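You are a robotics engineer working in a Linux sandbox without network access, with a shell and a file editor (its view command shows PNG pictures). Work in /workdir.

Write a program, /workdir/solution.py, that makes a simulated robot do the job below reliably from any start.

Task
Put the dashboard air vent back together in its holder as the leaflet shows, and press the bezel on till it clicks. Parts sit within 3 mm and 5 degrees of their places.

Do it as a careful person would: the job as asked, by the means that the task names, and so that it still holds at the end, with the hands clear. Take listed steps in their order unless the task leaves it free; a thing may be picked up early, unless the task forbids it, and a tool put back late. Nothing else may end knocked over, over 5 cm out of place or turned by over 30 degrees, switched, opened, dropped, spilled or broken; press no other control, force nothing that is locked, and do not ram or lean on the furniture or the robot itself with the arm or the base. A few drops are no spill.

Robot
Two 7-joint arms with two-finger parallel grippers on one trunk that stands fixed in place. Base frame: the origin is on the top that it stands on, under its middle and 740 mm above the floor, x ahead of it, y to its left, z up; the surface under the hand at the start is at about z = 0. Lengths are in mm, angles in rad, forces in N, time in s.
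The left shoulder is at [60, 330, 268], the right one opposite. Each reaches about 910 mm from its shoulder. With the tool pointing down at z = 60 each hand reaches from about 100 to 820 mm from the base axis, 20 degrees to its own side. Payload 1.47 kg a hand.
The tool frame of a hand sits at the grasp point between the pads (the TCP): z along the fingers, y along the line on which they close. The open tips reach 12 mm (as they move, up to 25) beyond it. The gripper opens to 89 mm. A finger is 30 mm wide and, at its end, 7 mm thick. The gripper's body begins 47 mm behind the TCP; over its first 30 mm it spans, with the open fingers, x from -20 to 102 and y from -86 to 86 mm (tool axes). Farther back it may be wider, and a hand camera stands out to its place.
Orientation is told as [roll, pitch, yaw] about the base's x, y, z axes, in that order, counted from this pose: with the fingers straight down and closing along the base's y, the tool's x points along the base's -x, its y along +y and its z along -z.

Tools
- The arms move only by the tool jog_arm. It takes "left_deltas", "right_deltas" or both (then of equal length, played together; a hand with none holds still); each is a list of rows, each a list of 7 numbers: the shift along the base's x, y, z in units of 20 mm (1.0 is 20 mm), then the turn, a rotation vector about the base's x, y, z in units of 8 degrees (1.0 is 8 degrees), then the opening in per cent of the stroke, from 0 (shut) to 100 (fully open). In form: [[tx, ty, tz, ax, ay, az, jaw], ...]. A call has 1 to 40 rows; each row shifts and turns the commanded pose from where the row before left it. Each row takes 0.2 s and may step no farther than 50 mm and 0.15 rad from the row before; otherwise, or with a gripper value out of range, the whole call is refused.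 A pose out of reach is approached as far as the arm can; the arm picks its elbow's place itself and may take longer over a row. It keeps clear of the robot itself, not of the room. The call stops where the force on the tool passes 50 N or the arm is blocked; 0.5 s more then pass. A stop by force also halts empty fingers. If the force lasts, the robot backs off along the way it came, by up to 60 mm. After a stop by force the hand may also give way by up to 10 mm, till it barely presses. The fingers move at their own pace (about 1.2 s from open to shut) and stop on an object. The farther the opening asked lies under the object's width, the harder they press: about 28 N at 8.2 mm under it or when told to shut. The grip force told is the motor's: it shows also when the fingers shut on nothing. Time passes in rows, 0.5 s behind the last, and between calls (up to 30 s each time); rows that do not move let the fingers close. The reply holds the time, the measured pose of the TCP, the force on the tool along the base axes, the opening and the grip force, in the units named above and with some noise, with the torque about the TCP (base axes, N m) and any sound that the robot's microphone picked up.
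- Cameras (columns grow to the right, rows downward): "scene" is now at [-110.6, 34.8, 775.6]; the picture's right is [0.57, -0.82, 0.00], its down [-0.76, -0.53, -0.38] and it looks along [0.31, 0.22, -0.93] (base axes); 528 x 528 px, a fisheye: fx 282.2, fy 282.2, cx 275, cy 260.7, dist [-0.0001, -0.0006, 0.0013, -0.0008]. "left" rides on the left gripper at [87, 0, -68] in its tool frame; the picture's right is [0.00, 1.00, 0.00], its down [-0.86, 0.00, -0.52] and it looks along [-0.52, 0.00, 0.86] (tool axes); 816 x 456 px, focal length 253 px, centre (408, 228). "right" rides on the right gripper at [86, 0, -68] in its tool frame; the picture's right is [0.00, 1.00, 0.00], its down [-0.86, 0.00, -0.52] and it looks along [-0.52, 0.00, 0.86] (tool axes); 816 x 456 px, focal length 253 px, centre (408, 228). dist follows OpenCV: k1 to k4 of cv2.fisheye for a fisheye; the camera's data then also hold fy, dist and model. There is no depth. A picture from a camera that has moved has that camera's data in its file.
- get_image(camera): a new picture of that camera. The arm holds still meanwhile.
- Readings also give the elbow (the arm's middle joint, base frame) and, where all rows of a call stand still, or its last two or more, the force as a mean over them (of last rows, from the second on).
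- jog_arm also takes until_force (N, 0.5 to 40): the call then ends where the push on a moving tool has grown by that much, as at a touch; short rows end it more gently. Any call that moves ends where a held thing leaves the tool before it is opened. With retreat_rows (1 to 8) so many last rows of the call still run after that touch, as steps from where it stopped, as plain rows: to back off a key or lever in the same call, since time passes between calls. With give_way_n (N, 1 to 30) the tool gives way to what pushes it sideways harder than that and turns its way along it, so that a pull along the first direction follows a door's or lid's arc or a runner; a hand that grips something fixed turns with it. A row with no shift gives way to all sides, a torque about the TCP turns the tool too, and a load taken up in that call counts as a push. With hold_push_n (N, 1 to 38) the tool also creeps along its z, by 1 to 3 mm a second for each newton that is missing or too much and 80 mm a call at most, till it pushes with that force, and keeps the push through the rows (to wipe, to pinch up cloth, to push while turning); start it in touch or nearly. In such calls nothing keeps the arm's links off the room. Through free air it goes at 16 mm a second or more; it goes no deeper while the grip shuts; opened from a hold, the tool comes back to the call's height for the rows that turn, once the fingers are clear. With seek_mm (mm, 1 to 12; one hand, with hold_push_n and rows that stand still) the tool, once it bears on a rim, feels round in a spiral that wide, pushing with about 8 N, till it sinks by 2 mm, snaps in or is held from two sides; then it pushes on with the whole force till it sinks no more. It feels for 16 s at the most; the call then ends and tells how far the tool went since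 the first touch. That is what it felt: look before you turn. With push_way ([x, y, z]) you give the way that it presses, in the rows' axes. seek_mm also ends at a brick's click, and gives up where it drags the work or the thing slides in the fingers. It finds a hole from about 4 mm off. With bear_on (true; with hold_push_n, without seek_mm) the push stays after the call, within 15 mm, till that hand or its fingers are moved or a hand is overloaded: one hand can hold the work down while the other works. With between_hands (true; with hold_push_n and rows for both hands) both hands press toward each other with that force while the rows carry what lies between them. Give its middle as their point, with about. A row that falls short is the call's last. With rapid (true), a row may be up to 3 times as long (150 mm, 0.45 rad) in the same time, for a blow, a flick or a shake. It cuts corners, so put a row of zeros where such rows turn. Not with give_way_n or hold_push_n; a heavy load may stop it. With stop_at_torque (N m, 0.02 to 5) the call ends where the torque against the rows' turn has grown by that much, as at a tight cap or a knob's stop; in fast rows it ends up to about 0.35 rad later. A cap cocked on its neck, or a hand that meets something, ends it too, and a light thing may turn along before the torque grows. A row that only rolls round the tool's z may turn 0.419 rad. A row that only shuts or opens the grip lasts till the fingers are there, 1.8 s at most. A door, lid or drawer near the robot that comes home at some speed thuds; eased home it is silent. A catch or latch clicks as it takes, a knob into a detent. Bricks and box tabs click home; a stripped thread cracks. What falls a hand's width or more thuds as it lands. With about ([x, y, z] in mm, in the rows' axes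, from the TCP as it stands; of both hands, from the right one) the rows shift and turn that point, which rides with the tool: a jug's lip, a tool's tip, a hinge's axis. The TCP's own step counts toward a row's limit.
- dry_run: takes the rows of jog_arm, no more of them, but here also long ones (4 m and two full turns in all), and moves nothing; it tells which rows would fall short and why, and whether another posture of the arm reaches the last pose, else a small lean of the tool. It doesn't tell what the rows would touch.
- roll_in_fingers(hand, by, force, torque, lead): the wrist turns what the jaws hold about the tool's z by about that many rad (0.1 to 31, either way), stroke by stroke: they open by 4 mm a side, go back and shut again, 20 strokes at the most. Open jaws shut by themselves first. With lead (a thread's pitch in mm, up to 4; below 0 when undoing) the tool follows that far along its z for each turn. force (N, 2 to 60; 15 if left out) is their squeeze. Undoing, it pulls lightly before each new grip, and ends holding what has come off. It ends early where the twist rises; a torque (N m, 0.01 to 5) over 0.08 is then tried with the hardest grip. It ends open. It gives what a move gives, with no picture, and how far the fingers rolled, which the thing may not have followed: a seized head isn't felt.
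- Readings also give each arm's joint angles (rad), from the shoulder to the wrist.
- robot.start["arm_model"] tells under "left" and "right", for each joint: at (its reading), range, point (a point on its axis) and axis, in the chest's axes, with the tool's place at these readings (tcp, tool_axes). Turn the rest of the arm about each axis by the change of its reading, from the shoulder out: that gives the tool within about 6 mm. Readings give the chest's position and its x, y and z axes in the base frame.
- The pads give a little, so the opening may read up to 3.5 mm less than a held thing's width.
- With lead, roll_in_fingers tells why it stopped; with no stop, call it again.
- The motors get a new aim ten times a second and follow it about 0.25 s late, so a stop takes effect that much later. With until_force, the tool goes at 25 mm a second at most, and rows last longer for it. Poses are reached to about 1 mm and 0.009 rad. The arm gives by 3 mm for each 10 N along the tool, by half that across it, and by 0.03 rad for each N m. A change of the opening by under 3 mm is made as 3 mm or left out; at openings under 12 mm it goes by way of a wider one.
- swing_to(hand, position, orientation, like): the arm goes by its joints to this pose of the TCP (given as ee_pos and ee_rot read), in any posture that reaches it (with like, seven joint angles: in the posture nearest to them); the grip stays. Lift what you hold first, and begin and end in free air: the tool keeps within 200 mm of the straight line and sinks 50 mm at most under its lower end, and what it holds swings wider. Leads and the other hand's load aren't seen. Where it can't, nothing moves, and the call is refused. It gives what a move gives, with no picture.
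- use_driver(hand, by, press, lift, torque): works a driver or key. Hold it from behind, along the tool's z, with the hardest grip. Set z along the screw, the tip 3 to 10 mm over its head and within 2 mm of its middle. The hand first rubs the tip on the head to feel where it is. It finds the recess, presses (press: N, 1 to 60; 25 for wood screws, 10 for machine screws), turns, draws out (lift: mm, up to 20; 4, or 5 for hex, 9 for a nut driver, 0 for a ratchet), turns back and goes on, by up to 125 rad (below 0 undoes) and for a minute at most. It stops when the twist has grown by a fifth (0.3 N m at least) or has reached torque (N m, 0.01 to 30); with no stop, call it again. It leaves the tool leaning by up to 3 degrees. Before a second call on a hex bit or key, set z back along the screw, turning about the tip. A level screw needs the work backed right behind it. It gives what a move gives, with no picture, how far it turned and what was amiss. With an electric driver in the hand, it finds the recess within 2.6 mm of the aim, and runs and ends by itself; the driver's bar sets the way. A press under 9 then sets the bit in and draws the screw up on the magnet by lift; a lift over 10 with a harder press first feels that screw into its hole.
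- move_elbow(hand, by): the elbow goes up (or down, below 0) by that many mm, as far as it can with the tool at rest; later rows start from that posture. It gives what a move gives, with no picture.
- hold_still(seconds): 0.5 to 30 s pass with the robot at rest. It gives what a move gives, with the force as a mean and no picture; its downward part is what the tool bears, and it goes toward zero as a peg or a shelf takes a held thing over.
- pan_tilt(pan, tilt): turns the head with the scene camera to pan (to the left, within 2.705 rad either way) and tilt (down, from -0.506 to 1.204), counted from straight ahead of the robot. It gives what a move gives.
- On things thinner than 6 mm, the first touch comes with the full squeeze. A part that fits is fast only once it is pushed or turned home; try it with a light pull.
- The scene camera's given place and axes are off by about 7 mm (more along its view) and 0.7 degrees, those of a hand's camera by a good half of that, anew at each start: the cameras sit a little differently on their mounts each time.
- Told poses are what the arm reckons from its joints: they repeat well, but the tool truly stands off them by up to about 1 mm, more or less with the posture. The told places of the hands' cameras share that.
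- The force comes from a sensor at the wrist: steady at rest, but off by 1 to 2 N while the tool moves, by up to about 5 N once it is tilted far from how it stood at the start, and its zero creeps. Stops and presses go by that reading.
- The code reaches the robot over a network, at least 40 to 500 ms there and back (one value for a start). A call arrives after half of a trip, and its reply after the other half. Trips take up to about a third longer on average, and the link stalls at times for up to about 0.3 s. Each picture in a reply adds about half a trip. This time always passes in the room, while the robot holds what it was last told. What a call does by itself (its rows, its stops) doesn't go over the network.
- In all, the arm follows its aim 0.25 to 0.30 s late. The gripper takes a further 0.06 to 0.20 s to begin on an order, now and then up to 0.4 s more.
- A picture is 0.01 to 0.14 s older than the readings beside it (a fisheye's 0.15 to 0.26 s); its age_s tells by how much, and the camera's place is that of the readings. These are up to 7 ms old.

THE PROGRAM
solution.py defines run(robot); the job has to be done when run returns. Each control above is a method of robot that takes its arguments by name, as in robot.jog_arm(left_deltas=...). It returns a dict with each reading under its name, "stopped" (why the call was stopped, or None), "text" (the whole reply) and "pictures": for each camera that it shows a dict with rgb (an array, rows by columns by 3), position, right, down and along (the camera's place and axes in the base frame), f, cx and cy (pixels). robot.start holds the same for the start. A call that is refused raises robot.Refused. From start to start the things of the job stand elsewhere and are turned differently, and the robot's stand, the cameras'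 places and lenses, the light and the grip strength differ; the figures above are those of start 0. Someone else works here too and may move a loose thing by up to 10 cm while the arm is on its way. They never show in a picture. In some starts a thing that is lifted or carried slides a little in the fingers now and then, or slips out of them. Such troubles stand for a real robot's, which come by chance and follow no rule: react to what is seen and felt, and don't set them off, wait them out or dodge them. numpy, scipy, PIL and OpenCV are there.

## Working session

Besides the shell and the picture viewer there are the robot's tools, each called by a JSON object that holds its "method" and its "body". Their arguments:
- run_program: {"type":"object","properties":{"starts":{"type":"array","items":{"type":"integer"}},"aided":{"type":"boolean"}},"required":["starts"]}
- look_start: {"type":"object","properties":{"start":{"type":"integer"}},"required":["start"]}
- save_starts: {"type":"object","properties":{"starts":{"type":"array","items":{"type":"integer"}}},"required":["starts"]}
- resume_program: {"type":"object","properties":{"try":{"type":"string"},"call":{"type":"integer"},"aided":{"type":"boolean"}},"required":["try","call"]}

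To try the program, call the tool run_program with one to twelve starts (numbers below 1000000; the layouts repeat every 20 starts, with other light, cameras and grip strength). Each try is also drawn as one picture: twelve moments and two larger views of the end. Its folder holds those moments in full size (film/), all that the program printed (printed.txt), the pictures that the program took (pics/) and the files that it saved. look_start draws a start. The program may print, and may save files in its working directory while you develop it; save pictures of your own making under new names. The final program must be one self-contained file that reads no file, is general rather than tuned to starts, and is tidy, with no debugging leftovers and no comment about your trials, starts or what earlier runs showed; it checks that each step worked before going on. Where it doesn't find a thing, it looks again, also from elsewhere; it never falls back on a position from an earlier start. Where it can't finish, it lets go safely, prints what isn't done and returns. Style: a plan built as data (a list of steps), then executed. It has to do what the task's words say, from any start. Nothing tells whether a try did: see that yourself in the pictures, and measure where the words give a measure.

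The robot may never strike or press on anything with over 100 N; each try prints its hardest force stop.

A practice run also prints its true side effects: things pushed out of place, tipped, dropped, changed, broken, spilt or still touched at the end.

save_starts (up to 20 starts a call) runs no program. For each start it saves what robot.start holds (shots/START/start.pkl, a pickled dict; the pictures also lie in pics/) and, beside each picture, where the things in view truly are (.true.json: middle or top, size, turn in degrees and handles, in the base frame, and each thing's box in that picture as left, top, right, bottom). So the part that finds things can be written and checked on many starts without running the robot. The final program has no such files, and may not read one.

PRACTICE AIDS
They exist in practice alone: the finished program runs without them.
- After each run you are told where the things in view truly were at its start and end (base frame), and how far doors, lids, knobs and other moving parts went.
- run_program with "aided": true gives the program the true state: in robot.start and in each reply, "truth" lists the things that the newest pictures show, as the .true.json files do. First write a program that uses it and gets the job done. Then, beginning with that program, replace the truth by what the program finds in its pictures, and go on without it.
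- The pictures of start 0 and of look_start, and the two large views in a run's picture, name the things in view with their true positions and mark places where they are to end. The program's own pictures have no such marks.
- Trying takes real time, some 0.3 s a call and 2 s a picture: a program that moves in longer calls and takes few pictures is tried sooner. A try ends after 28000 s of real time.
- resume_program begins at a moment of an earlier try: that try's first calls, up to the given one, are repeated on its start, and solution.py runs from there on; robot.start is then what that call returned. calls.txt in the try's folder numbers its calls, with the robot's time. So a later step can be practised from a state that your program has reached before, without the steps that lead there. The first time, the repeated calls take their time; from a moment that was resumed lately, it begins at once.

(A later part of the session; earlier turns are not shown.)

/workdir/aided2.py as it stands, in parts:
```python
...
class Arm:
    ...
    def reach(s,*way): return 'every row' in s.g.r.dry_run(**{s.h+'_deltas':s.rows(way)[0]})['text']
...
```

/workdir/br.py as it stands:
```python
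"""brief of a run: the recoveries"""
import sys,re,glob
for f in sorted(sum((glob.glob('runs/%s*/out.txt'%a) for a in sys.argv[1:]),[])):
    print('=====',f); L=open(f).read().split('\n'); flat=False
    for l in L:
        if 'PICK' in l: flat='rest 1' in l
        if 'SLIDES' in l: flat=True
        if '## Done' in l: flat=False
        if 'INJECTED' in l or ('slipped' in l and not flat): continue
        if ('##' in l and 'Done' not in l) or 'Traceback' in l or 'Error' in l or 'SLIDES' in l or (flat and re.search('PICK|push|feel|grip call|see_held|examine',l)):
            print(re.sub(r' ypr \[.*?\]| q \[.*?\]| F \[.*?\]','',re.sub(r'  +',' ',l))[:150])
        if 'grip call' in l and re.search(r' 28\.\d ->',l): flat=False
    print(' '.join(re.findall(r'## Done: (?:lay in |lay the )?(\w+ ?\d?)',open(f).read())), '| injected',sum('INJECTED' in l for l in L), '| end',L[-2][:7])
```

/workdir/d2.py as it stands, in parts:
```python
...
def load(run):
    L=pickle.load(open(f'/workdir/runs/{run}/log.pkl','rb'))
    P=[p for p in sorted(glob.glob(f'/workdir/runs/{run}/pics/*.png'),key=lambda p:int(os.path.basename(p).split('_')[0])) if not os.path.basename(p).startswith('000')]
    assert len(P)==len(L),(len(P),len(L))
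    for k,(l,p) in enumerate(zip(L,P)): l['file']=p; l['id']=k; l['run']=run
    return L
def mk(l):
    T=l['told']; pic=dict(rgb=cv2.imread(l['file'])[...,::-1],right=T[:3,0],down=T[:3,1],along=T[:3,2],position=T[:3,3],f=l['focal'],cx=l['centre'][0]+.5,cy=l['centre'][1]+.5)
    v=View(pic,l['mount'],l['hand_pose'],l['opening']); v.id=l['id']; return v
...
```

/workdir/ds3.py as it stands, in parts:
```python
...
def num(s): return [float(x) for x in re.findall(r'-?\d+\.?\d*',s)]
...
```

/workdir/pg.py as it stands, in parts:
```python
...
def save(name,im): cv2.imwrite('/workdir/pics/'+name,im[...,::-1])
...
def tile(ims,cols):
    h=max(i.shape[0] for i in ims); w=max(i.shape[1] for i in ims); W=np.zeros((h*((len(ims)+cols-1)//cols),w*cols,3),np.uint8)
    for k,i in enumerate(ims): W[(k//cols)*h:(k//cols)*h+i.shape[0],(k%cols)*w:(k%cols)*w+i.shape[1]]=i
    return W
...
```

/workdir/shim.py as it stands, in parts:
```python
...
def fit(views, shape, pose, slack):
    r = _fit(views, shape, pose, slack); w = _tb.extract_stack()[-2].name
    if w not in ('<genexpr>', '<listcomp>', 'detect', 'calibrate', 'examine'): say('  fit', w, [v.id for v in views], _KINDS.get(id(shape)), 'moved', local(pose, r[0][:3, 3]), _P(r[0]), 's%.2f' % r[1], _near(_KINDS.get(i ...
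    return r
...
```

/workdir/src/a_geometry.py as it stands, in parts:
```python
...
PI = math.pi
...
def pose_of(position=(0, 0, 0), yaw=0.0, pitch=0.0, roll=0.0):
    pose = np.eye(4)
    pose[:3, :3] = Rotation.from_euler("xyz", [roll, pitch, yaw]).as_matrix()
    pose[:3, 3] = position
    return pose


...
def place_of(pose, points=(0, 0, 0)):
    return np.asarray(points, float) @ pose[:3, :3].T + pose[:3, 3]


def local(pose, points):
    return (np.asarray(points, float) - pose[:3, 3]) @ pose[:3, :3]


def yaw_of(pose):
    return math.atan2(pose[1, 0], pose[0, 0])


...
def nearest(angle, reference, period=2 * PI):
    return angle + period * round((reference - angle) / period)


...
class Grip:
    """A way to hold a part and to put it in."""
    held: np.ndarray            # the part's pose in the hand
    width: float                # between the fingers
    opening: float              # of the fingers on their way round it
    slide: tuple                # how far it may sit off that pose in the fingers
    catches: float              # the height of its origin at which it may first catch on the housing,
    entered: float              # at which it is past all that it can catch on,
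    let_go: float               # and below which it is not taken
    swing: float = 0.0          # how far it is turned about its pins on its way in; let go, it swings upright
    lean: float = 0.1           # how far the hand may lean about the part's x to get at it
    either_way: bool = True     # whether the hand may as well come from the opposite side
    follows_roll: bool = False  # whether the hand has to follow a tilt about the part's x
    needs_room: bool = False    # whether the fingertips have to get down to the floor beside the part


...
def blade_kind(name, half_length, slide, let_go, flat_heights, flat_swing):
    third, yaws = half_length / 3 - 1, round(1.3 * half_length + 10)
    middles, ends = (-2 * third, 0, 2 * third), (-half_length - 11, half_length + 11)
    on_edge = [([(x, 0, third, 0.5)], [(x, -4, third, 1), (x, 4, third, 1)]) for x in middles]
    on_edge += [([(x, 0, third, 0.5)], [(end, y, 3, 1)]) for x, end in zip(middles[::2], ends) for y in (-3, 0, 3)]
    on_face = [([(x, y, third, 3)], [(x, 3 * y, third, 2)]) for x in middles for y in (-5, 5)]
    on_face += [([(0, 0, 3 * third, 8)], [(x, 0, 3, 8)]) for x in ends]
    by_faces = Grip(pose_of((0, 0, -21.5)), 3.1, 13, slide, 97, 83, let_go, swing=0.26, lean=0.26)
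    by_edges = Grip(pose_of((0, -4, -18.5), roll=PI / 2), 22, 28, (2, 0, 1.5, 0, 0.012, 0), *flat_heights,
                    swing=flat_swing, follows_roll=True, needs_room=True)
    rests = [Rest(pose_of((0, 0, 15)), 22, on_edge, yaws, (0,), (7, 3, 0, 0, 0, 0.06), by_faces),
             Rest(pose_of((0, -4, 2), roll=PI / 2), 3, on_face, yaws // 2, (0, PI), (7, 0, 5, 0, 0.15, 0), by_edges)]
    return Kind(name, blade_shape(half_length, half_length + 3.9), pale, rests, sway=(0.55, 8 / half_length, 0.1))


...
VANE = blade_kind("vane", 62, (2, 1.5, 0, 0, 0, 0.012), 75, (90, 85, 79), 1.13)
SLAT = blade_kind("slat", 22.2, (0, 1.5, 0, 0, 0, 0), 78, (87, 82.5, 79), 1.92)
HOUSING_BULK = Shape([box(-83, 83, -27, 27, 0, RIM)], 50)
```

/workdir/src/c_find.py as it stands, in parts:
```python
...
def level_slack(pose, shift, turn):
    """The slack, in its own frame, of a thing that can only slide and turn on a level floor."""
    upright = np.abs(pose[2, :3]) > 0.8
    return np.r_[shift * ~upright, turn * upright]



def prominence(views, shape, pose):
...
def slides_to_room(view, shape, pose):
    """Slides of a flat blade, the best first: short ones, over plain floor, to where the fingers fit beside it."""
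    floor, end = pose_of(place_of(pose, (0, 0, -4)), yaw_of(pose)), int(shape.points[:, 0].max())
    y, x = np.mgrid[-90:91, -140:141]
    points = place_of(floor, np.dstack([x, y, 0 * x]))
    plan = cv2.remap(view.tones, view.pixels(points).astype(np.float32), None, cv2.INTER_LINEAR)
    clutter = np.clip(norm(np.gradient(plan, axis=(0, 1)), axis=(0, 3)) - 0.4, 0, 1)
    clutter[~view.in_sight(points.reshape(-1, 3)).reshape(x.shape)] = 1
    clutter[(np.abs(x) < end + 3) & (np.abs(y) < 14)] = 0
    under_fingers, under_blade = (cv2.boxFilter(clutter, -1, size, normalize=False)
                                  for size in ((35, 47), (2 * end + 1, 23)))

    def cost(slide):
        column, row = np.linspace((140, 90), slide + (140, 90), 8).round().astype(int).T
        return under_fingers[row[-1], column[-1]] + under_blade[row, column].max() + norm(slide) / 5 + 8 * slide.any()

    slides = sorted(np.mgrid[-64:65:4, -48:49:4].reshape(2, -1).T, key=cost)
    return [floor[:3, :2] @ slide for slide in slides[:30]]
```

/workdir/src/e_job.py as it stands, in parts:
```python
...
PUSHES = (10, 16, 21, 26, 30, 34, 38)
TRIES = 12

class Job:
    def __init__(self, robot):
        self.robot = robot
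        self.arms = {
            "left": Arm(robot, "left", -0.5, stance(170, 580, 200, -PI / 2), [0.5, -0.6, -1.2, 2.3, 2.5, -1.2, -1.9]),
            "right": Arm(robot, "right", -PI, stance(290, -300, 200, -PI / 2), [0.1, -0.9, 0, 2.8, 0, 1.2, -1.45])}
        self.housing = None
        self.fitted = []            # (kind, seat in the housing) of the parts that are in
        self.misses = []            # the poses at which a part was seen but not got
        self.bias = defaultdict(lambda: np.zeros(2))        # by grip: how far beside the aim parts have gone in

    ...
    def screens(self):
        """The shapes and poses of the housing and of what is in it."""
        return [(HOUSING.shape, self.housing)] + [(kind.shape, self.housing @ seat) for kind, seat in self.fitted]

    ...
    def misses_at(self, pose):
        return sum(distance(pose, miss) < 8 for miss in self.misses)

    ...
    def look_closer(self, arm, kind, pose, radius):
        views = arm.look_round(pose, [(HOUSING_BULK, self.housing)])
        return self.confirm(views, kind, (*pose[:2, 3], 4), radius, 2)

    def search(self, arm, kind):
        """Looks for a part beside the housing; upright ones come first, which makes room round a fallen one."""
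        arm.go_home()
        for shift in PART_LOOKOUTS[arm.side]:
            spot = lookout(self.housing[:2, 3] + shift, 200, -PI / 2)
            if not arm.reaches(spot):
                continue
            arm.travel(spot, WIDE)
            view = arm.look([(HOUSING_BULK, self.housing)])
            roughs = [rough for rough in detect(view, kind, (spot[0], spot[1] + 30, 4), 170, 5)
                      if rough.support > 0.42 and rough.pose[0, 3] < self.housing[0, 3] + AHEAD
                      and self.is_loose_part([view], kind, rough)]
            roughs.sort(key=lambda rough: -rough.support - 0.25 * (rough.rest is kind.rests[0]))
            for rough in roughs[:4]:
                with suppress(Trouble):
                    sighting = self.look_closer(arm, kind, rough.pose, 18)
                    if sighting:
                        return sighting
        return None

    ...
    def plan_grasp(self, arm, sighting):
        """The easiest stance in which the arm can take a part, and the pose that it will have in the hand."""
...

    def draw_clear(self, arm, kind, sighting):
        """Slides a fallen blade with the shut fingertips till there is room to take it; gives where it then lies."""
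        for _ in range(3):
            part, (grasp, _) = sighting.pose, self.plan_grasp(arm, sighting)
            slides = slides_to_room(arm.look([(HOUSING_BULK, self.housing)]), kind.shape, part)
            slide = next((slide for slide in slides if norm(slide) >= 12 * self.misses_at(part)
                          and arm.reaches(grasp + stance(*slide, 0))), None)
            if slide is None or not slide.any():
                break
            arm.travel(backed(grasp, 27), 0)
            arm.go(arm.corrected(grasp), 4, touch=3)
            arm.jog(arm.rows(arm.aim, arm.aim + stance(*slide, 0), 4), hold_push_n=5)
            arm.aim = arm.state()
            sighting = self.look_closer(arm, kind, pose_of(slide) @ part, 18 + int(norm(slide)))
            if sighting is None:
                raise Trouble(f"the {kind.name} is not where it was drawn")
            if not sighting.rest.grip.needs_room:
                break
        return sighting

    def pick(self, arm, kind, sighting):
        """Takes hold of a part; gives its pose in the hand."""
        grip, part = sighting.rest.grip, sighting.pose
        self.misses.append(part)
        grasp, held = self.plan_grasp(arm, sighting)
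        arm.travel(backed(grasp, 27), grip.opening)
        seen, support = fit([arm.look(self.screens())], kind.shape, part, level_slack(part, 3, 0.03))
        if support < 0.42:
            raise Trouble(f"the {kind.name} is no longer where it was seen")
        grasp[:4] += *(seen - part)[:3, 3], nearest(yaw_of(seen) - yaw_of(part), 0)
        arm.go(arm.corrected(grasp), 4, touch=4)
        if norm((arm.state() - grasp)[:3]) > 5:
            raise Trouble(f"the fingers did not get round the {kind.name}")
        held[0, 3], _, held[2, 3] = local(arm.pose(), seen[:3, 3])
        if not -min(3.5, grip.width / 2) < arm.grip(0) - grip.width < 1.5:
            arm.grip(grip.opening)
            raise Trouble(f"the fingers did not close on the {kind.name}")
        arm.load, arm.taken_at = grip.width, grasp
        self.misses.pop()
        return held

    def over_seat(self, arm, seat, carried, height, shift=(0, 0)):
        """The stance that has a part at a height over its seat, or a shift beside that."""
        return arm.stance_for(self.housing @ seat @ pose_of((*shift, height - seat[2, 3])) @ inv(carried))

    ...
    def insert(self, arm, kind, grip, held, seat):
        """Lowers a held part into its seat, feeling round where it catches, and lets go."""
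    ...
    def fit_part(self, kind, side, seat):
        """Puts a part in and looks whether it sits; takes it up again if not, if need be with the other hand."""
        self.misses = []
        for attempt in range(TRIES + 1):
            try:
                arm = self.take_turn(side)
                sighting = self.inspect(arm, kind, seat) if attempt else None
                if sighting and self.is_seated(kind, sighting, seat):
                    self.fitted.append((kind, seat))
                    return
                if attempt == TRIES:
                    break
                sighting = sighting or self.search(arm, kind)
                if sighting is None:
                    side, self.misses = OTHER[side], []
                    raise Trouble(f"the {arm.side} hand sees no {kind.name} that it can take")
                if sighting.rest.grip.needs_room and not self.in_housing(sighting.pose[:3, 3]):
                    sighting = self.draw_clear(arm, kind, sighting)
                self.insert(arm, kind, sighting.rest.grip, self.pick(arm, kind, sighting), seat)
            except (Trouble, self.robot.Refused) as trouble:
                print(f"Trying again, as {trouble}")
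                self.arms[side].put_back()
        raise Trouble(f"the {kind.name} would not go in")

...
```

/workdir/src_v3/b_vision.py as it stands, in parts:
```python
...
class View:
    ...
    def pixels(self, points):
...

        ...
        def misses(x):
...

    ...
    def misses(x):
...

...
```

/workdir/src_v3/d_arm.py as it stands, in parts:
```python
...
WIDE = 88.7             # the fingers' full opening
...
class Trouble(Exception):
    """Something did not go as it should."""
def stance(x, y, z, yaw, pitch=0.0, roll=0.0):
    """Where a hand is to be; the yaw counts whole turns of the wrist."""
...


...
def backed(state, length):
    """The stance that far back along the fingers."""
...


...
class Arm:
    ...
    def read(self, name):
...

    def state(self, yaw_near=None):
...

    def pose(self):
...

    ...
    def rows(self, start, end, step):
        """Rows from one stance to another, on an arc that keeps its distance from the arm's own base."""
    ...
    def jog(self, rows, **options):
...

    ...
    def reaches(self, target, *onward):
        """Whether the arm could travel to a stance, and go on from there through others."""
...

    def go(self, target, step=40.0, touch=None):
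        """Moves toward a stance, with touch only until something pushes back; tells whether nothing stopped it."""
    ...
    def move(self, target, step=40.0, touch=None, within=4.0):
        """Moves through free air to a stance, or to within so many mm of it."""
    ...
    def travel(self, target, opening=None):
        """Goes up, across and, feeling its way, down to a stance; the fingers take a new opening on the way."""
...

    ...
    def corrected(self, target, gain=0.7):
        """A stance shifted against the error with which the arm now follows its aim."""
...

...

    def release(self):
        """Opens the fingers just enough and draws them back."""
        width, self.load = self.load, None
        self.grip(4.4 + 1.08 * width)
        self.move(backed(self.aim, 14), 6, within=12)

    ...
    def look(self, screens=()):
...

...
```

```bash
cd /workdir && python3 br.py 020_start5 020_start19 | head -120
```

```text
===== runs/020_start19/out.txt
 195.3 ## Trying again, as the right hand met something on its way
 237.7 ## Trying again, as the right hand sees no vane that it can take
 303.8 ## Trying again, as the left hand met something on its way
 350.4 ## Trying again, as the left hand met something on its way
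 392.6 ## Trying again, as the left hand sees no vane that it can take
 447.8 ## Trying again, as the right hand sees no vane that it can take
 498.5 ## Trying again, as the left hand met something on its way
 547.1 ## Trying again, as the left hand met something on its way
 589.4 ## Trying again, as the left hand sees no vane that it can take
 646.3 ## Trying again, as the right hand sees no vane that it can take
 697.5 ## Trying again, as the left hand met something on its way
 703.9 ## Stopped, as the vane would not go in. Not done: lay in vane 2; lay in slat 1; lay in slat 2; lay in slat 3; lay in slat 4; lay in slat 5; la
unfold  find  vane 1 | injected 2 | end  711.9 
===== runs/020_start5/out.txt
 509.8 SLIDES 78 [-32. 16.] [-36. 16.]
 519.8 feel STOP [316.1 372.4 31.3] err [-0.5 -1.4 6.5]
 521.8 push 5 [300.3 382.7 31.5] stopped in row 8 (left hand): the force on the tool passed its limit at 50 N (the readings are from after the stop); 
 528.7 examine [79, 80] slat [305.4 383.7 6. ] y90.8 p0.0 r90.0 s0.81 | true [301.0, 383.0, 6.0] y-89.0 t90
 528.7 SLIDES 81 [-28.2 15.6] [-32.2 15.5]
 538.4 feel STOP [301.7 383.7 31.4] err [-0.3 -0.2 6.9]
 540.8 push 5 [274.3 398.9 31.4] None
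 547.8 examine [82, 83] slat [279.8 398.6 6.1] y90.5 p-0.6 r82.4 s0.78 | true [276.0, 398.0, 6.0] y-89.0 t86
 547.8 SLIDES 84 [-32.1 15.7] [-36.1 15.7]
 557.6 feel STOP [274.8 397.9 31.7] err [-1.3 0.1 6.7]
 560.2 push 5 [247.1 416.1 31.5] None
 567.1 examine [85, 86] slat [256. 419.4 6.4] y94.6 p-0.6 r82.1 s0.81 | true [252.0, 418.0, 6.0] y-85.0 t86
 567.1 PICK slat rest 1 [256. 419.4 6.4] y94.6 p-0.6 r82.1
 576.9 feel STOP [251.5 418.4 37.4] err [ 0. 0.4 13.2]
 576.9 ## Trying again, as the fingers did not get round the slat
 583.4 examine [88, 89] slat [250.4 156.1 80.6] y-0.4 p-1.9 r35.8 s0.34 | true [250.0, 134.0, 70.0] y-180.0 t0
 583.4 examine [88, 89] slat [285.8 196.1 77.2] y90.0 p-3.3 r90.7 s0.41 | true [249.0, 197.0, 70.0] y-180.0 t0
 600.7 examine [91, 92] slat [255.8 419.4 6.1] y94.6 p-0.4 r82.1 s0.80 | true [252.0, 419.0, 6.0] y-85.0 t86
 600.7 SLIDES 93 [-24.9 10. ] [-16.9 10.7]
 610.6 feel STOP [251.3 418.8 31.7] err [ 0.1 -0.2 6.8]
 612.6 push 5 [236.3 432.8 31.2] None
 620.4 ## Trying again, as the slat is not where it was drawn
 626.0 examine [96, 97] slat [249.1 152.8 74. ] y4.0 p0.0 r0.0 s0.31 | true [250.0, 134.0, 70.0] y-180.0 t0
 626.0 examine [96, 97] slat [190.8 220.9 97. ] y154.5 p0.0 r0.0 s0.06 | true [249.0, 218.0, 70.0] y-180.0 t0
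 643.9 examine [99, 100] slat [282. 464.2 1.2] y58.3 p-0.3 r87.6 s0.90 | true [279.0, 466.0, 2.0] y58.0 t86
 643.9 SLIDES 101 [4.2 6.8] [ 6.3 10.2]
 654.0 feel STOP [279.2 465.3 27.5] err [ 2.1 -1.2 7.7]
 655.2 push 5 [283.2 472.8 27.4] None
 662.4 examine [102, 103] slat [283.6 470.1 0.9] y58.6 p0.1 r87.7 s0.89 | true [280.0, 472.0, 2.0] y59.0 t86
 662.4 SLIDES 104 [0. 0.] [2.1 3.4]
 662.4 PICK slat rest 1 [283.6 470.1 0.9] y58.6 p0.1 r87.7
 672.7 feel STOP [279.5 471.8 24.9] err [-0.5 -0.2 4.7]
 672.7 ## Trying again, as the fingers did not get round the slat
 679.8 examine [106, 107] slat [250.5 155.2 81.8] y2.7 p-5.2 r18.9 s0.36 | true [250.0, 134.0, 70.0] y-180.0 t0
 679.8 examine [106, 107] slat [317.5 208.9 97. ] y168.9 p0.0 r0.0 s0.16 | true [249.0, 218.0, 70.0] y-180.0 t0
 679.8 examine [106, 107] slat [187.3 223.2 97. ] y157.2 p0.0 r0.0 s0.04 | true [249.0, 218.0, 70.0] y-180.0 t0
 679.8 examine [106, 107] slat [277.1 196. 76.1] y-90.0 p0.2 r72.3 s0.46 | true [249.0, 197.0, 70.0] y-180.0 t0
 700.5 examine [109, 110] slat [283.7 470.1 1.8] y58.8 p-1.1 r88.7 s0.91 | true [280.0, 472.0, 2.0] y59.0 t86
 700.5 SLIDES 111 [0. 0.] [4.1 6.8]
 710.8 feel STOP [280.2 470.5 27.6] err [ 0.1 -2.1 7.6]
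 712.1 push 5 [292.2 468.4 27.5] None
 719.2 examine [112, 113] slat [295.2 468.2 1. ] y59.0 p-0.2 r88.6 s0.91 | true [292.0, 470.0, 2.0] y59.0 t86
 719.2 SLIDES 114 [0. 0.] [-3.4 2.1]
 719.2 PICK slat rest 1 [295.2 468.2 1. ] y59.0 p-0.2 r88.6
 729.8 feel STOP [292.4 469.4 25. ] err [ 0.7 -0. 4.3]
 729.8 ## Trying again, as the fingers did not get round the slat
 736.8 examine [116, 117] slat [248.7 157.3 81.2] y-0.8 p-1.2 r46.0 s0.36 | true [250.0, 134.0, 70.0] y-180.0 t0
 755.2 examine [119, 120] slat [288.5 472.2 0.8] y-120.9 p0.1 r93.4 s0.83 | true [292.0, 470.0, 2.0] y59.0 t86
 762.8 examine [121, 122] slat [295. 271.4 1.4] y-14.1 p-0.7 r90.5 s0.88 | true [296.0, 275.0, 2.0] y-14.0 t86
 762.8 SLIDES 123 [ 2.9 11.6] [10.7 9.7]
 773.6 feel STOP [296.1 275.7 28.9] err [0.2 0.7 8.8]
 775.0 push 5 [298.6 286.2 26.4] None
 782.0 examine [124, 125] slat [296.7 278.8 0.7] y165.9 p-0.3 r92.6 s0.76 | true [296.0, 275.0, 2.0] y-14.0 t86
 782.0 SLIDES 126 [2. 7.8] [5.8 6.8]
 792.6 feel STOP [296.1 275.9 27.8] err [-0.1 1.5 8.3]
 793.8 push 5 [298.5 282.4 26.5] None
 800.9 examine [127, 128] slat [294.9 271.3 1.3] y-14.2 p-0.3 r90.0 s0.89 | true [296.0, 275.0, 2.0] y-14.0 t86
 800.9 SLIDES 129 [2. 7.8] [5.8 6.8]
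 810.9 feel STOP [296.2 275.1 28.3] err [-0. 0.9 8. ]
 812.1 push 5 [297.4 281.9 26.6] None
 819.1 examine [130, 131] slat [294.9 271.4 1.4] y-13.9 p-0.5 r90.2 s0.87 | true [295.0, 275.0, 2.0] y-14.0 t86
 819.1 PICK slat rest 1 [294.9 271.4 1.4] y-13.9 p-0.5 r90.2
 829.0 feel STOP [295.9 275.8 44.7] err [ 0.4 1.4 24.2]
 829.0 ## Trying again, as the fingers did not get round the slat
 836.2 examine [133, 134] slat [248.6 151.8 74. ] y3.2 p0.0 r0.0 s0.33 | true [250.0, 133.0, 70.0] y-180.0 t0
 836.2 examine [133, 134] slat [285.4 194.5 84. ] y90.0 p0.0 r90.0 s0.31 | true [250.0, 196.0, 70.0] y-180.0 t0
 857.1 examine [136, 137] slat [295.4 467.9 1.2] y59.2 p-0.4 r88.7 s0.91 | true [292.0, 470.0, 2.0] y59.0 t86
 857.1 SLIDES 138 [0. 0.] [ 3.4 -2. ]
 867.5 feel STOP [291.9 469.7 27.5] err [-0.9 -0.1 8.7]
 868.9 push 5 [301.8 463.2 27.4] None
 875.9 examine [139, 140] slat [304. 462.5 0.9] y59.8 p-0.4 r88.5 s0.91 | true [300.0, 464.0, 2.0] y60.0 t86
 875.9 SLIDES 141 [0. 0.] [2. 3.5]
 875.9 PICK slat rest 1 [304. 462.5 0.9] y59.8 p-0.4 r88.5
 886.8 feel STOP [300.6 464. 24.9] err [0.4 0.3 4.5]
 886.8 ## Trying again, as the fingers did not get round the slat
 894.0 examine [143, 144] slat [249. 152. 74.] y3.6 p0.0 r0.0 s0.30 | true [250.0, 133.0, 70.0] y-180.0 t0
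 894.0 examine [143, 144] slat [278.1 195.2 79.2] y-90.1 p0.0 r62.6 s0.45 | true [250.0, 196.0, 70.0] y-180.0 t0
 912.8 examine [146, 147] slat [294.6 271.3 1.5] y-13.9 p-0.8 r89.4 s0.89 | true [295.0, 275.0, 2.0] y-14.0 t86
 912.8 SLIDES 148 [1.9 7.8] [5.8 6.8]
 923.0 feel STOP [295.3 275.4 27.7] err [-0.6 0.1 7.9]
 924.4 push 5 [298.4 286.6 26.2] None
 931.3 examine [149, 150] slat [294.6 271.6 1.3] y-13.7 p-0.4 r90.3 s0.87 | true [296.0, 275.0, 2.0] y-14.0 t86
 931.3 SLIDES 151 [1.9 7.8] [ 2.9 11.7]
 941.4 feel STOP [295.8 275.6 28.4] err [-0.2 0.7 8.1]
 942.7 push 5 [301.5 286.1 26.3] None
 949.7 examine [152, 153] slat [296.5 278.9 1.2] y166.2 p0.3 r92.2 s0.79 | true [295.0, 275.0, 2.0] y-14.0 t86
 949.7 SLIDES 154 [1.9 7.8] [5.8 6.8]
 959.9 feel STOP [296.3 274.6 28. ] err [ 0.8 -0.6 7.8]
 961.3 push 5 [295. 288. 26.3] None
 968.3 examine [155, 156] slat [294.5 271. 1.1] y-13.8 p-0.1 r89.7 s0.89 | true [295.0, 274.0, 2.0] y-14.0 t86
 968.3 PICK slat rest 1 [294.5 271. 1.1] y-13.8 p-0.1 r89.7
 976.9 feel STOP [295.6 275.4 44.7] err [ 0.4 0.5 24.7]
 976.9 ## Trying again, as the fingers did not get round the slat
 984.1 examine [158, 159] slat [250.5 154.6 74. ] y-2.5 p0.0 r0.0 s0.29 | true [250.0, 133.0, 70.0] y-180.0 t0
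1000.1 examine [161, 162] slat [303.8 462.1 0.2] y59.7 p-0.0 r88.2 s0.92 | true [300.0, 464.0, 2.0] y60.0 t86
1000.1 SLIDES 163 [0. 0.] [7.5 4.9]
1010.0 feel STOP [301.1 463.7 27.6] err [ 1. -0.3 8.5]
1011.6 push 5 [308.5 477.4 27.5] None
1018.6 examine [164, 165] slat [310.8 475.1 0.4] y59.7 p0.1 r87.5 s0.88 | true [307.0, 477.0, 2.0] y60.0 t86
1018.6 SLIDES 166 [0. 0.] [2. 3.5]
1018.6 PICK slat rest 1 [310.8 475.1 0.4] y59.7 p0.1 r87.5
1028.8 feel STOP [306.8 476.7 25.1] err [-0.1 0.4 4.2]
1028.8 ## Trying again, as the fingers did not get round the slat
1035.9 examine [168, 169] slat [248.3 155.6 80.5] y-0.3 p-2.2 r39.8 s0.36 | true [250.0, 133.0, 70.0] y-180.0 t0
1035.9 examine [168, 169] slat [277.1 194.6 76.4] y-90.0 p0.9 r72.7 s0.45 | true [250.0, 196.0, 70.0] y-180.0 t0
```

```bash
cd /workdir && cat g3.py; grep -h SLIDES runs/020_*/out.txt | wc -l; for r in 020_start1 020_start5 020_start8; do echo $r; grep -h SLIDES runs/$r/out.txt | awk '{printf "%s ", $3}'; echo; done
```

```text
from ds3 import *
import sys
ims=[]
for arg in sys.argv[1:]:
    run,ids=arg.split(':'); L=load(run); T=open(f'runs/{run}/out.txt').read()
    for i in ids.split(','):
        l=L[int(i)]; v=mk(l); c=l['hand_pose'][:2,3]
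        ts=[t for t in l['truth'] if t['name'][-4:] in('slat','vane') and t['centre'][2]<25]; t=min(ts,key=lambda t:norm(t['centre'][:2]-c)); c=np.array(t['centre'][:2])
        x,y=np.meshgrid(np.arange(-90,90,0.5),np.arange(70,-70,-0.5))
        im=cv2.remap(v.rgb,v.pixels(np.dstack([x+c[0],y+c[1],0*x+5])).astype(np.float32),None,cv2.INTER_LINEAR).astype(np.uint8).copy()
        m=re.search(r'SLIDES %s \[(.*?)\]'%i,T)
        if m: s=num(m[1]); cv2.arrowedLine(im,(180,140),(int(180+2*s[0]),int(140-2*s[1])),(255,0,0),2)
        tr=[t['centre'][:2] for t in l['truth'] if 'blue' in t['name']]
        cv2.putText(im,'%s %s %s tray %s'%(run[9:],i,c,tr),(3,14),0,0.42,(255,255,0),1); ims.append(im)
save('a.png',tile(ims,5))
92
020_start1
64 67 70 77 80 83 92 95 98 107 110 113 122 129 132 135 144 147 154 157 160 176 179 182 191 194 197 204 207 210 221 224 236 239 260 273 276 279 294 297 
020_start5
78 81 84 93 101 104 111 114 123 126 129 138 141 148 151 154 163 166 173 181 188 191 
020_start8
84 87 94 97 100 109 112 115 124 127 130 138 141 144 151 154 162 169 172 175 184 207 210 213 220 223 226 235 242 249 
```

```bash
cd /workdir && python3 g3.py 020_start5:78,84,93,123 020_start1:64,77,92,107,122,144,176 020_start8:84,94,124,207
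```

```text
(no output)
```

View /workdir/pics/a.png

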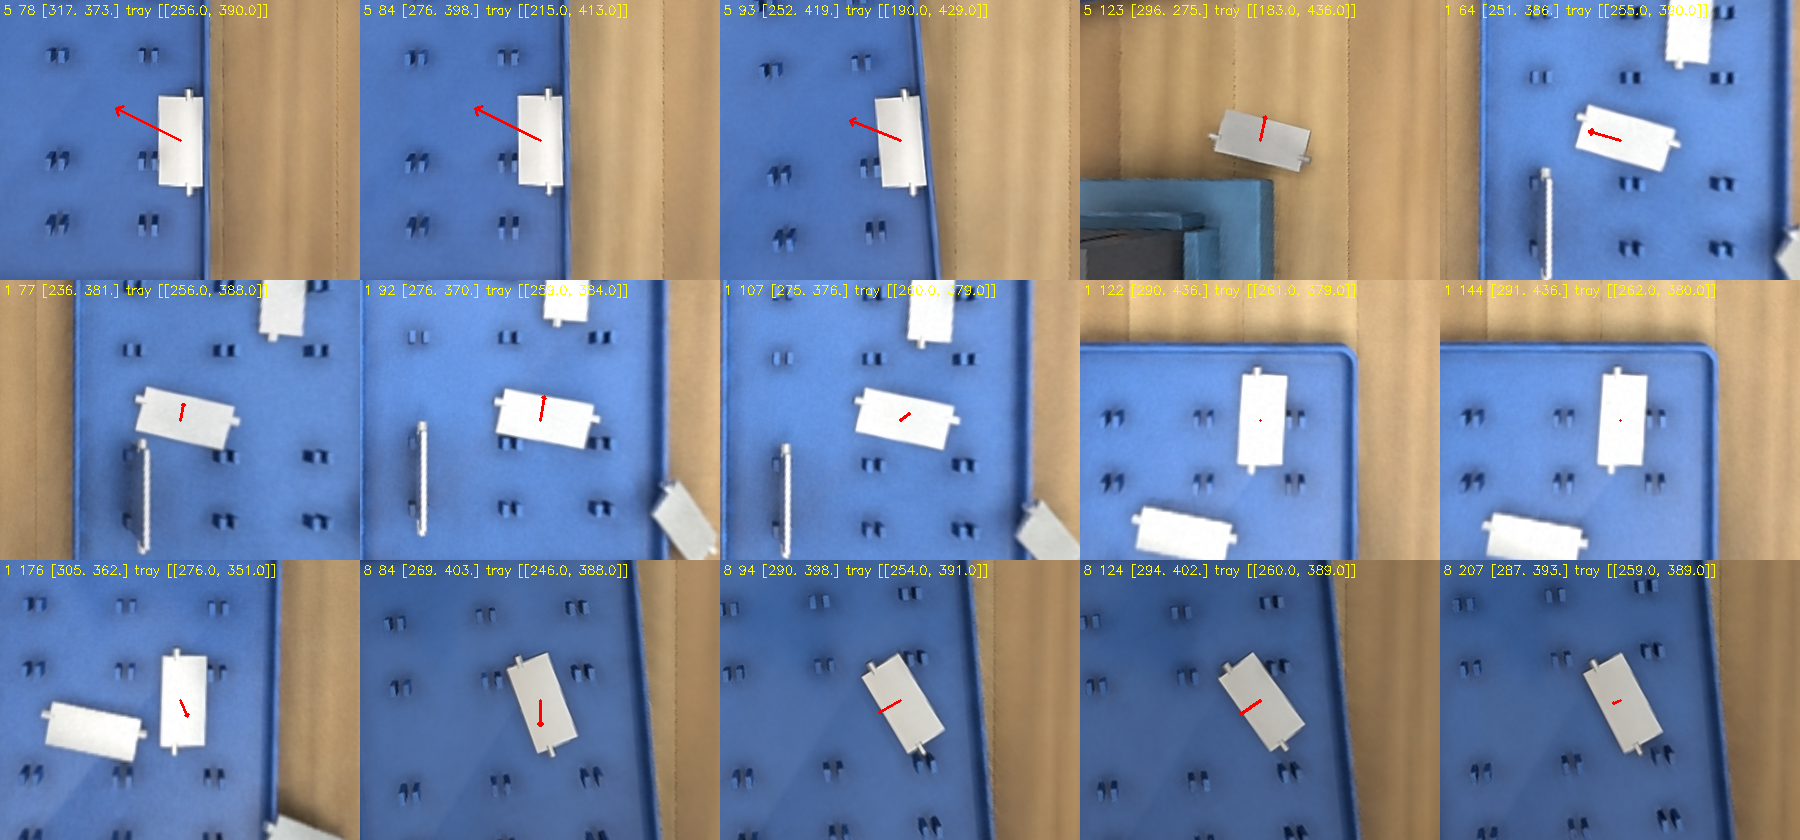

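```bash
cd /workdir && cp -r src src_v4 && python3 - <<'EOF'
import re
def sub(path, old, new):
    s = open(path).read(); assert s.count(old) == 1, (path, old, s.count(old)); open(path, 'w').write(s.replace(old, new))
A, C, D, E = 'src/a_geometry.py', 'src/c_find.py', 'src/d_arm.py', 'src/e_job.py'
sub(A, '''    needs_room: bool = False    # whether the fingertips have to get down to the floor beside the part
''', '''    off_floor: bool = False     # whether the fingertips have to close along the floor to get hold of it

    def fits(self, width):
        return -min(3.5, self.width / 2) < width - self.width < 1.5
''')
sub(A, 'pose_of((0, -4, -18.5), roll=PI / 2)', 'pose_of((0, -4, -23), roll=PI / 2)')
sub(A, 'needs_room=True', 'off_floor=True')
sub(C, '''    return np.r_[shift * ~upright, turn * upright]


''', '''    return np.r_[shift * ~upright, turn * upright]

''')
sub(C, '''    clutter[(np.abs(x) < end + 3) & (np.abs(y) < 14)] = 0
''', '''    clutter[(np.abs(x) < end + 2) & (np.abs(y) < 13)] = 0
''')
sub(C, '''        return under_fingers[row[-1], column[-1]] + under_blade[row, column].max() + norm(slide) / 5 + 8 * slide.any()
''', '''        swept = under_blade[row, column].max()
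        return under_fingers[row[-1], column[-1]] + 5 * swept + norm(slide) / 5 + 8 * slide.any()
''')
sub(D, '''    def release(self):
''', '''    def pinch(self):
        """Bears on the floor that the fingertips touch and shuts them slowly along it; gives the width they reach."""
        self.go(backed(self.aim, -4), 2)
        self.jog([[0, 0, 0, 0, 0, 0, 100 * opening / WIDE] for opening in np.linspace(self.opening - 1, 12, 16)])
        return self.grip(0)

    def release(self):
''')
sub(E, 'TRIES = 12', 'TRIES = 16')
sub(E, '''        self.bias = defaultdict''', '''        self.drawn = np.zeros(3)    # how far a fallen part has been slid in all; its tray may have gone along
        self.bias = defaultdict''')
sub(E, 'roughs.sort(key=lambda rough: -rough.support - 0.25 * (rough.rest is kind.rests[0]))',
       'roughs.sort(key=lambda rough: (rough.rest is not kind.rests[0], -rough.support))')
s = open(E).read()
a, b = s.index('    def draw_clear('), s.index('    def over_seat(')
s = s[:a] + '''    def draw_clear(self, arm, kind, sighting):
        """Slides a fallen blade with the shut fingertips till there is room to take it; gives where it then lies."""
        for _ in range(2):
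            part, (grasp, _) = sighting.pose, self.plan_grasp(arm, sighting)
            slides = slides_to_room(arm.look([(HOUSING_BULK, self.housing)]), kind.shape, part)
            slide = next((slide for slide in slides if norm(slide) >= 8 * self.misses_at(part)
                          and norm(self.drawn + slide) < 40 and arm.reaches(grasp + stance(*slide, 0))), None)
            if slide is None or not slide.any():
                break
            arm.travel(backed(grasp, 24), 0)
            arm.go(arm.corrected(backed(grasp, -4)), 4, touch=3)
            arm.jog(arm.rows(arm.aim, arm.aim + stance(*slide, 0), 4), hold_push_n=4)
            arm.aim, self.drawn = arm.state(), self.drawn + slide
            sighting = self.look_closer(arm, kind, pose_of(slide) @ part, 18 + int(norm(slide)))
            if sighting is None:
                raise Trouble(f"the {kind.name} is not where it was drawn")
            if not sighting.rest.grip.off_floor:
                break
        return sighting

    def reach_for(self, arm, kind, sighting):
        """Brings the open fingers round a part, after a last look at it; gives its pose in the hand."""
        grip, part = sighting.rest.grip, sighting.pose
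        grasp, held = self.plan_grasp(arm, sighting)
        arm.travel(backed(grasp, 27), grip.opening)
        seen, support = fit([arm.look(self.screens())], kind.shape, part, level_slack(part, 3, 0.03))
        if support < 0.42:
            raise Trouble(f"the {kind.name} is no longer where it was seen")
        grasp[:4] += *(seen - part)[:3, 3], nearest(yaw_of(seen) - yaw_of(part), 0)
        arm.go(arm.corrected(backed(grasp, -4 * grip.off_floor)), 4, touch=4)
        if norm((arm.state() - grasp)[:3]) > 5:
            raise Trouble(f"the fingers did not get round the {kind.name}")
        held[0, 3], _, held[2, 3] = local(arm.pose(), seen[:3, 3])
        return held

    def pick(self, arm, kind, sighting):
        """Takes hold of a part; gives the grip and the part's pose in the hand. A flat blade may roll upright."""
        grip, upright = sighting.rest.grip, kind.rests[0].grip
        self.misses.append(sighting.pose)
        held = self.reach_for(arm, kind, sighting)
        arm.taken_at = arm.aim
        width = arm.pinch() if grip.off_floor else arm.grip(0)
        if grip.off_floor and upright.fits(width):
            grip, held = upright, upright.held.copy()
            arm.grip(grip.opening)
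            arm.move(backed(arm.taken_at, 12), 6)
            width = arm.grip(0)
        if grip.fits(width) or grip.off_floor:
            self.misses.pop()
        if not grip.fits(width):
            arm.grip(grip.opening)
            raise Trouble(f"the fingers did not close on the {kind.name}")
        arm.load = grip.width
        return grip, held

''' + s[b:]
open(E, 'w').write(s)
sub(E, '''        self.misses = []
        for attempt''', '''        self.misses, self.drawn = [], np.zeros(3)
        for attempt''')
sub(E, 'if sighting.rest.grip.needs_room and not', 'if sighting.rest.grip.off_floor and not')
sub(E, 'self.insert(arm, kind, sighting.rest.grip, self.pick(arm, kind, sighting), seat)', 'self.insert(arm, kind, *self.pick(arm, kind, sighting), seat)')
EOF
./build.sh && cat ds3.py | head -40
```

```text
1124 solution.py
from d2 import *
import re
def num(s): return [float(x) for x in re.findall(r'-?\d+\.?\d*',s)]
def cases(runs):
    out=[]
    for run in runs:
        try: L=load(run)
        except Exception as e: print(run,e); continue
        prev=None
        for line in open(f'runs/{run}/out.txt'):
            m=re.search(r'examine \[(\d+), (\d+)\] (vane|slat|thumb wheel|bezel) \[(.*?)\] y(\S+) p(\S+) r(\S+) s(\S+)',line)
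            if m:
                a,b=int(m[1]),int(m[2]); p=pose_of(num(m[4]),*np.radians([float(m[5]),float(m[6]),float(m[7])]))
                T=[t for t in L[b]['truth'] or [] if m[3].split()[-1] in t['name']]
                c=place_of(p,(0,0,-4 if m[3] in('vane','slat') else 0))
                d=min([norm(np.array(t['centre'])-c) for t in T]+[999])
                out.append(dict(run=run,l=(L[a],L[b]),kind=m[3],pose=p,s=float(m[8]),d=d,where=L[b]['where']))
    return out
RUNS=[os.path.basename(os.path.dirname(f)) for f in sorted(glob.glob('runs/01[4-9]_*/log.pkl'))]
if __name__=='__main__':
    C=cases(RUNS); pickle.dump(C,open('cases.pkl','wb'))
    from collections import Counter
    print(Counter((c['kind'],c['where'],c['d']<7) for c in C if c['s']>0.45))
    print(sorted(round(c['d']) for c in C if c['s']>0.45 and 3<c['d']<25))
```

```bash
cd /workdir && head -12 d2.py && cat > g4.py <<'EOF'
from ds3 import *
import sys
ims=[]
for arg in sys.argv[1:]:
    run,ids=arg.split(':'); L=load(run); T=open(f'runs/{run}/out.txt').read()
    for i in ids.split(','):
        l=L[int(i)]; v=mk(l); v.screens.append((HOUSING_BULK,l['housing']))
        pre=T[:T.index('SLIDES %s '%i)]
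        m=list(re.finditer(r'examine \[(\d+), (\d+)\] (vane|slat) \[(.*?)\] y(\S+) p(\S+) r(\S+) s(\S+)',pre))[-1]
        p=pose_of(num(m[4]),*np.radians([float(m[5]),float(m[6]),float(m[7])])); k=dict(vane=VANE,slat=SLAT)[m[3]]
        c=place_of(p,(0,0,-4))[:2]
        x,y=np.meshgrid(np.arange(-90,90,0.5),np.arange(70,-70,-0.5))
        im=cv2.remap(v.rgb,v.pixels(np.dstack([x+c[0],y+c[1],0*x+5])).astype(np.float32),None,cv2.INTER_LINEAR).astype(np.uint8).copy()
        S=slides_to_room(v,k.shape,p)
        for s in S[1:]: cv2.circle(im,(int(180+2*s[0]),int(140-2*s[1])),1,(0,200,0),-1)
        s=next((s for s in S if norm(s)<40),None)
        if s is not None:
            cv2.arrowedLine(im,(180,140),(int(180+2*s[0]),int(140-2*s[1])),(255,0,0),2)
            f=pose_of((s[0],s[1],0),yaw_of(p))
            for sg in (-1,1):
                q=place_of(f,[(-15,14*sg,0),(15,14*sg,0),(15,21*sg,0),(-15,21*sg,0)])[:,:2]*[2,-2]+[180,140]; cv2.polylines(im,[q.astype(np.int32)],True,(255,255,0),1)
        cv2.putText(im,'%s %s'%(run[9:],i),(3,14),0,0.42,(255,255,0),1); ims.append(im)
save('a.png',tile(ims,5))
EOF
python3 g4.py 020_start5:78,84,93,123 020_start1:64,77,92,107,122,144,176 020_start8:84,94,124,207
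```

```text
"""datasets from shim logs"""
import numpy as np,cv2,time,math,glob,pickle,os
from pg import tile,save
np.set_printoptions(precision=2,suppress=True,linewidth=200)
for f in sorted(glob.glob('/workdir/src/[a-c]_*.py')): exec(compile(open(f).read(),f,'exec'))
def load(run):
    L=pickle.load(open(f'/workdir/runs/{run}/log.pkl','rb'))
    P=[p for p in sorted(glob.glob(f'/workdir/runs/{run}/pics/*.png'),key=lambda p:int(os.path.basename(p).split('_')[0])) if not os.path.basename(p).startswith('000')]
    assert len(P)==len(L),(len(P),len(L))
    for k,(l,p) in enumerate(zip(L,P)): l['file']=p; l['id']=k; l['run']=run
    return L
def mk(l):
```

View /workdir/pics/a.png

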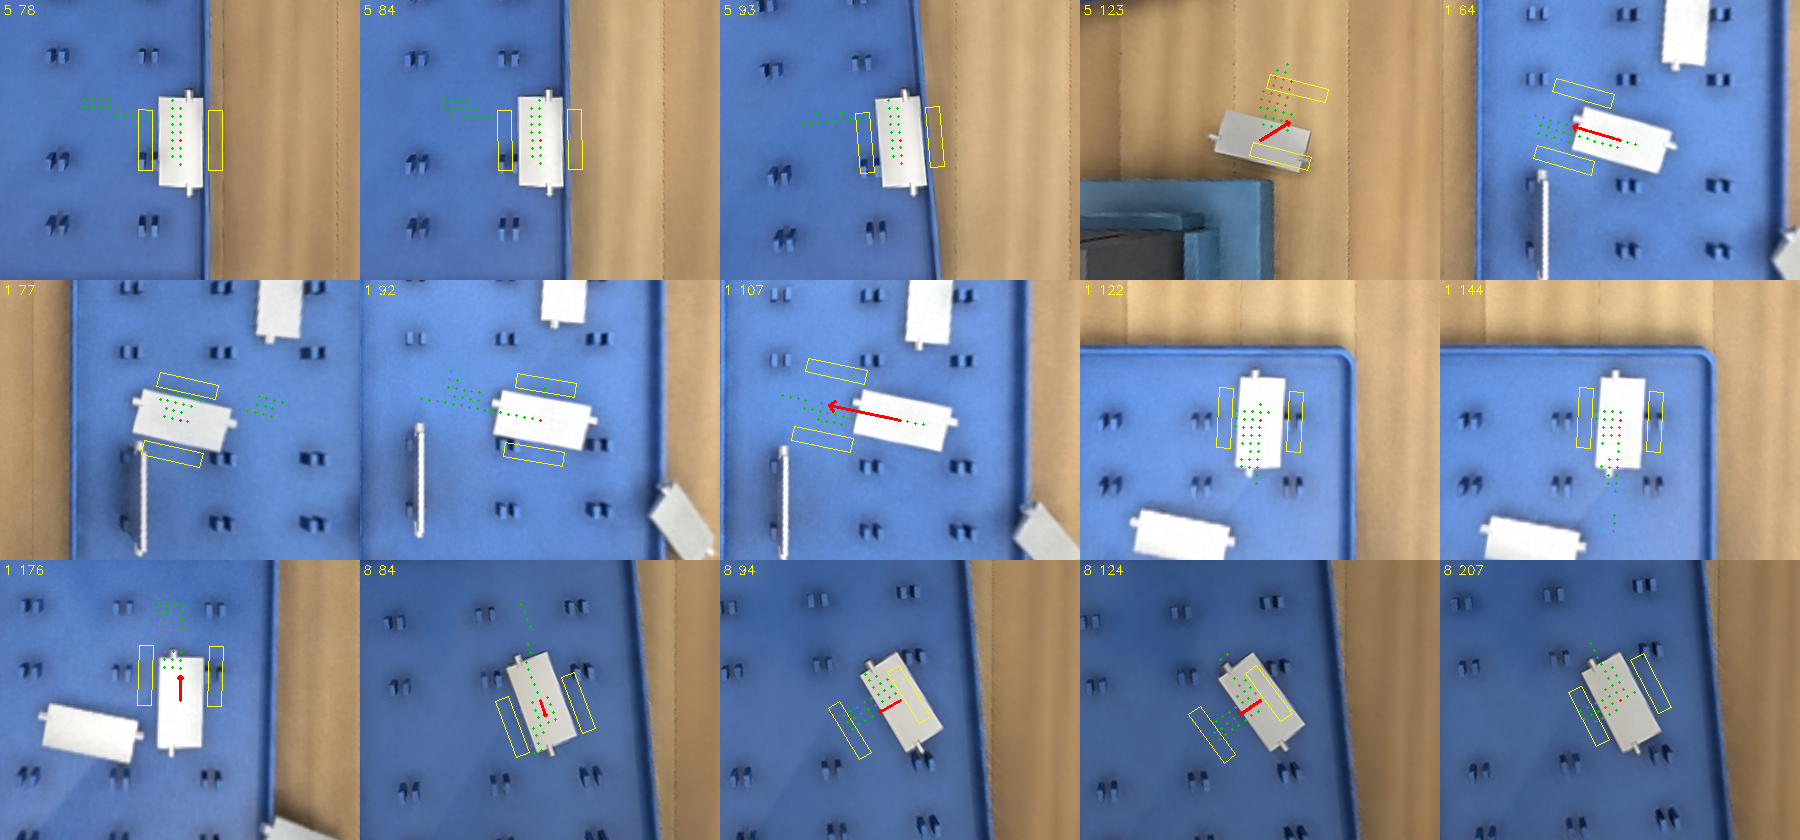

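```bash
cd /workdir && python3 - <<'EOF'
def sub(path, old, new):
    s = open(path).read(); assert s.count(old) == 1, (path, old, s.count(old)); open(path, 'w').write(s.replace(old, new))
A, C, D, E = 'src/a_geometry.py', 'src/c_find.py', 'src/d_arm.py', 'src/e_job.py'
sub(C, '((35, 47), (2 * end + 1, 23))', '((35, 47), (2 * end - 7, 17))')
sub(C, '(np.abs(x) < end + 2) & (np.abs(y) < 13)', '(np.abs(x) < end + 3) & (np.abs(y) < 14)')
sub(E, '''        self.drawn = np.zeros(3)    # how far a fallen part has been slid in all; its tray may have gone along
''', '')
sub(E, '''and norm(self.drawn + slide) < 40 and arm''', 'and arm')
sub(E, 'arm.aim, self.drawn = arm.state(), self.drawn + slide', 'arm.aim = arm.state()')
sub(E, 'self.misses, self.drawn = [], np.zeros(3)', 'self.misses = []')
EOF
sed -i 's/norm(s)<40/norm(s)<400/' g4.py; python3 g4.py 020_start5:78,84,93,123 020_start1:64,77,92,107,122,144,176 020_start8:84,94,124,207
```

```text
(no output)
```

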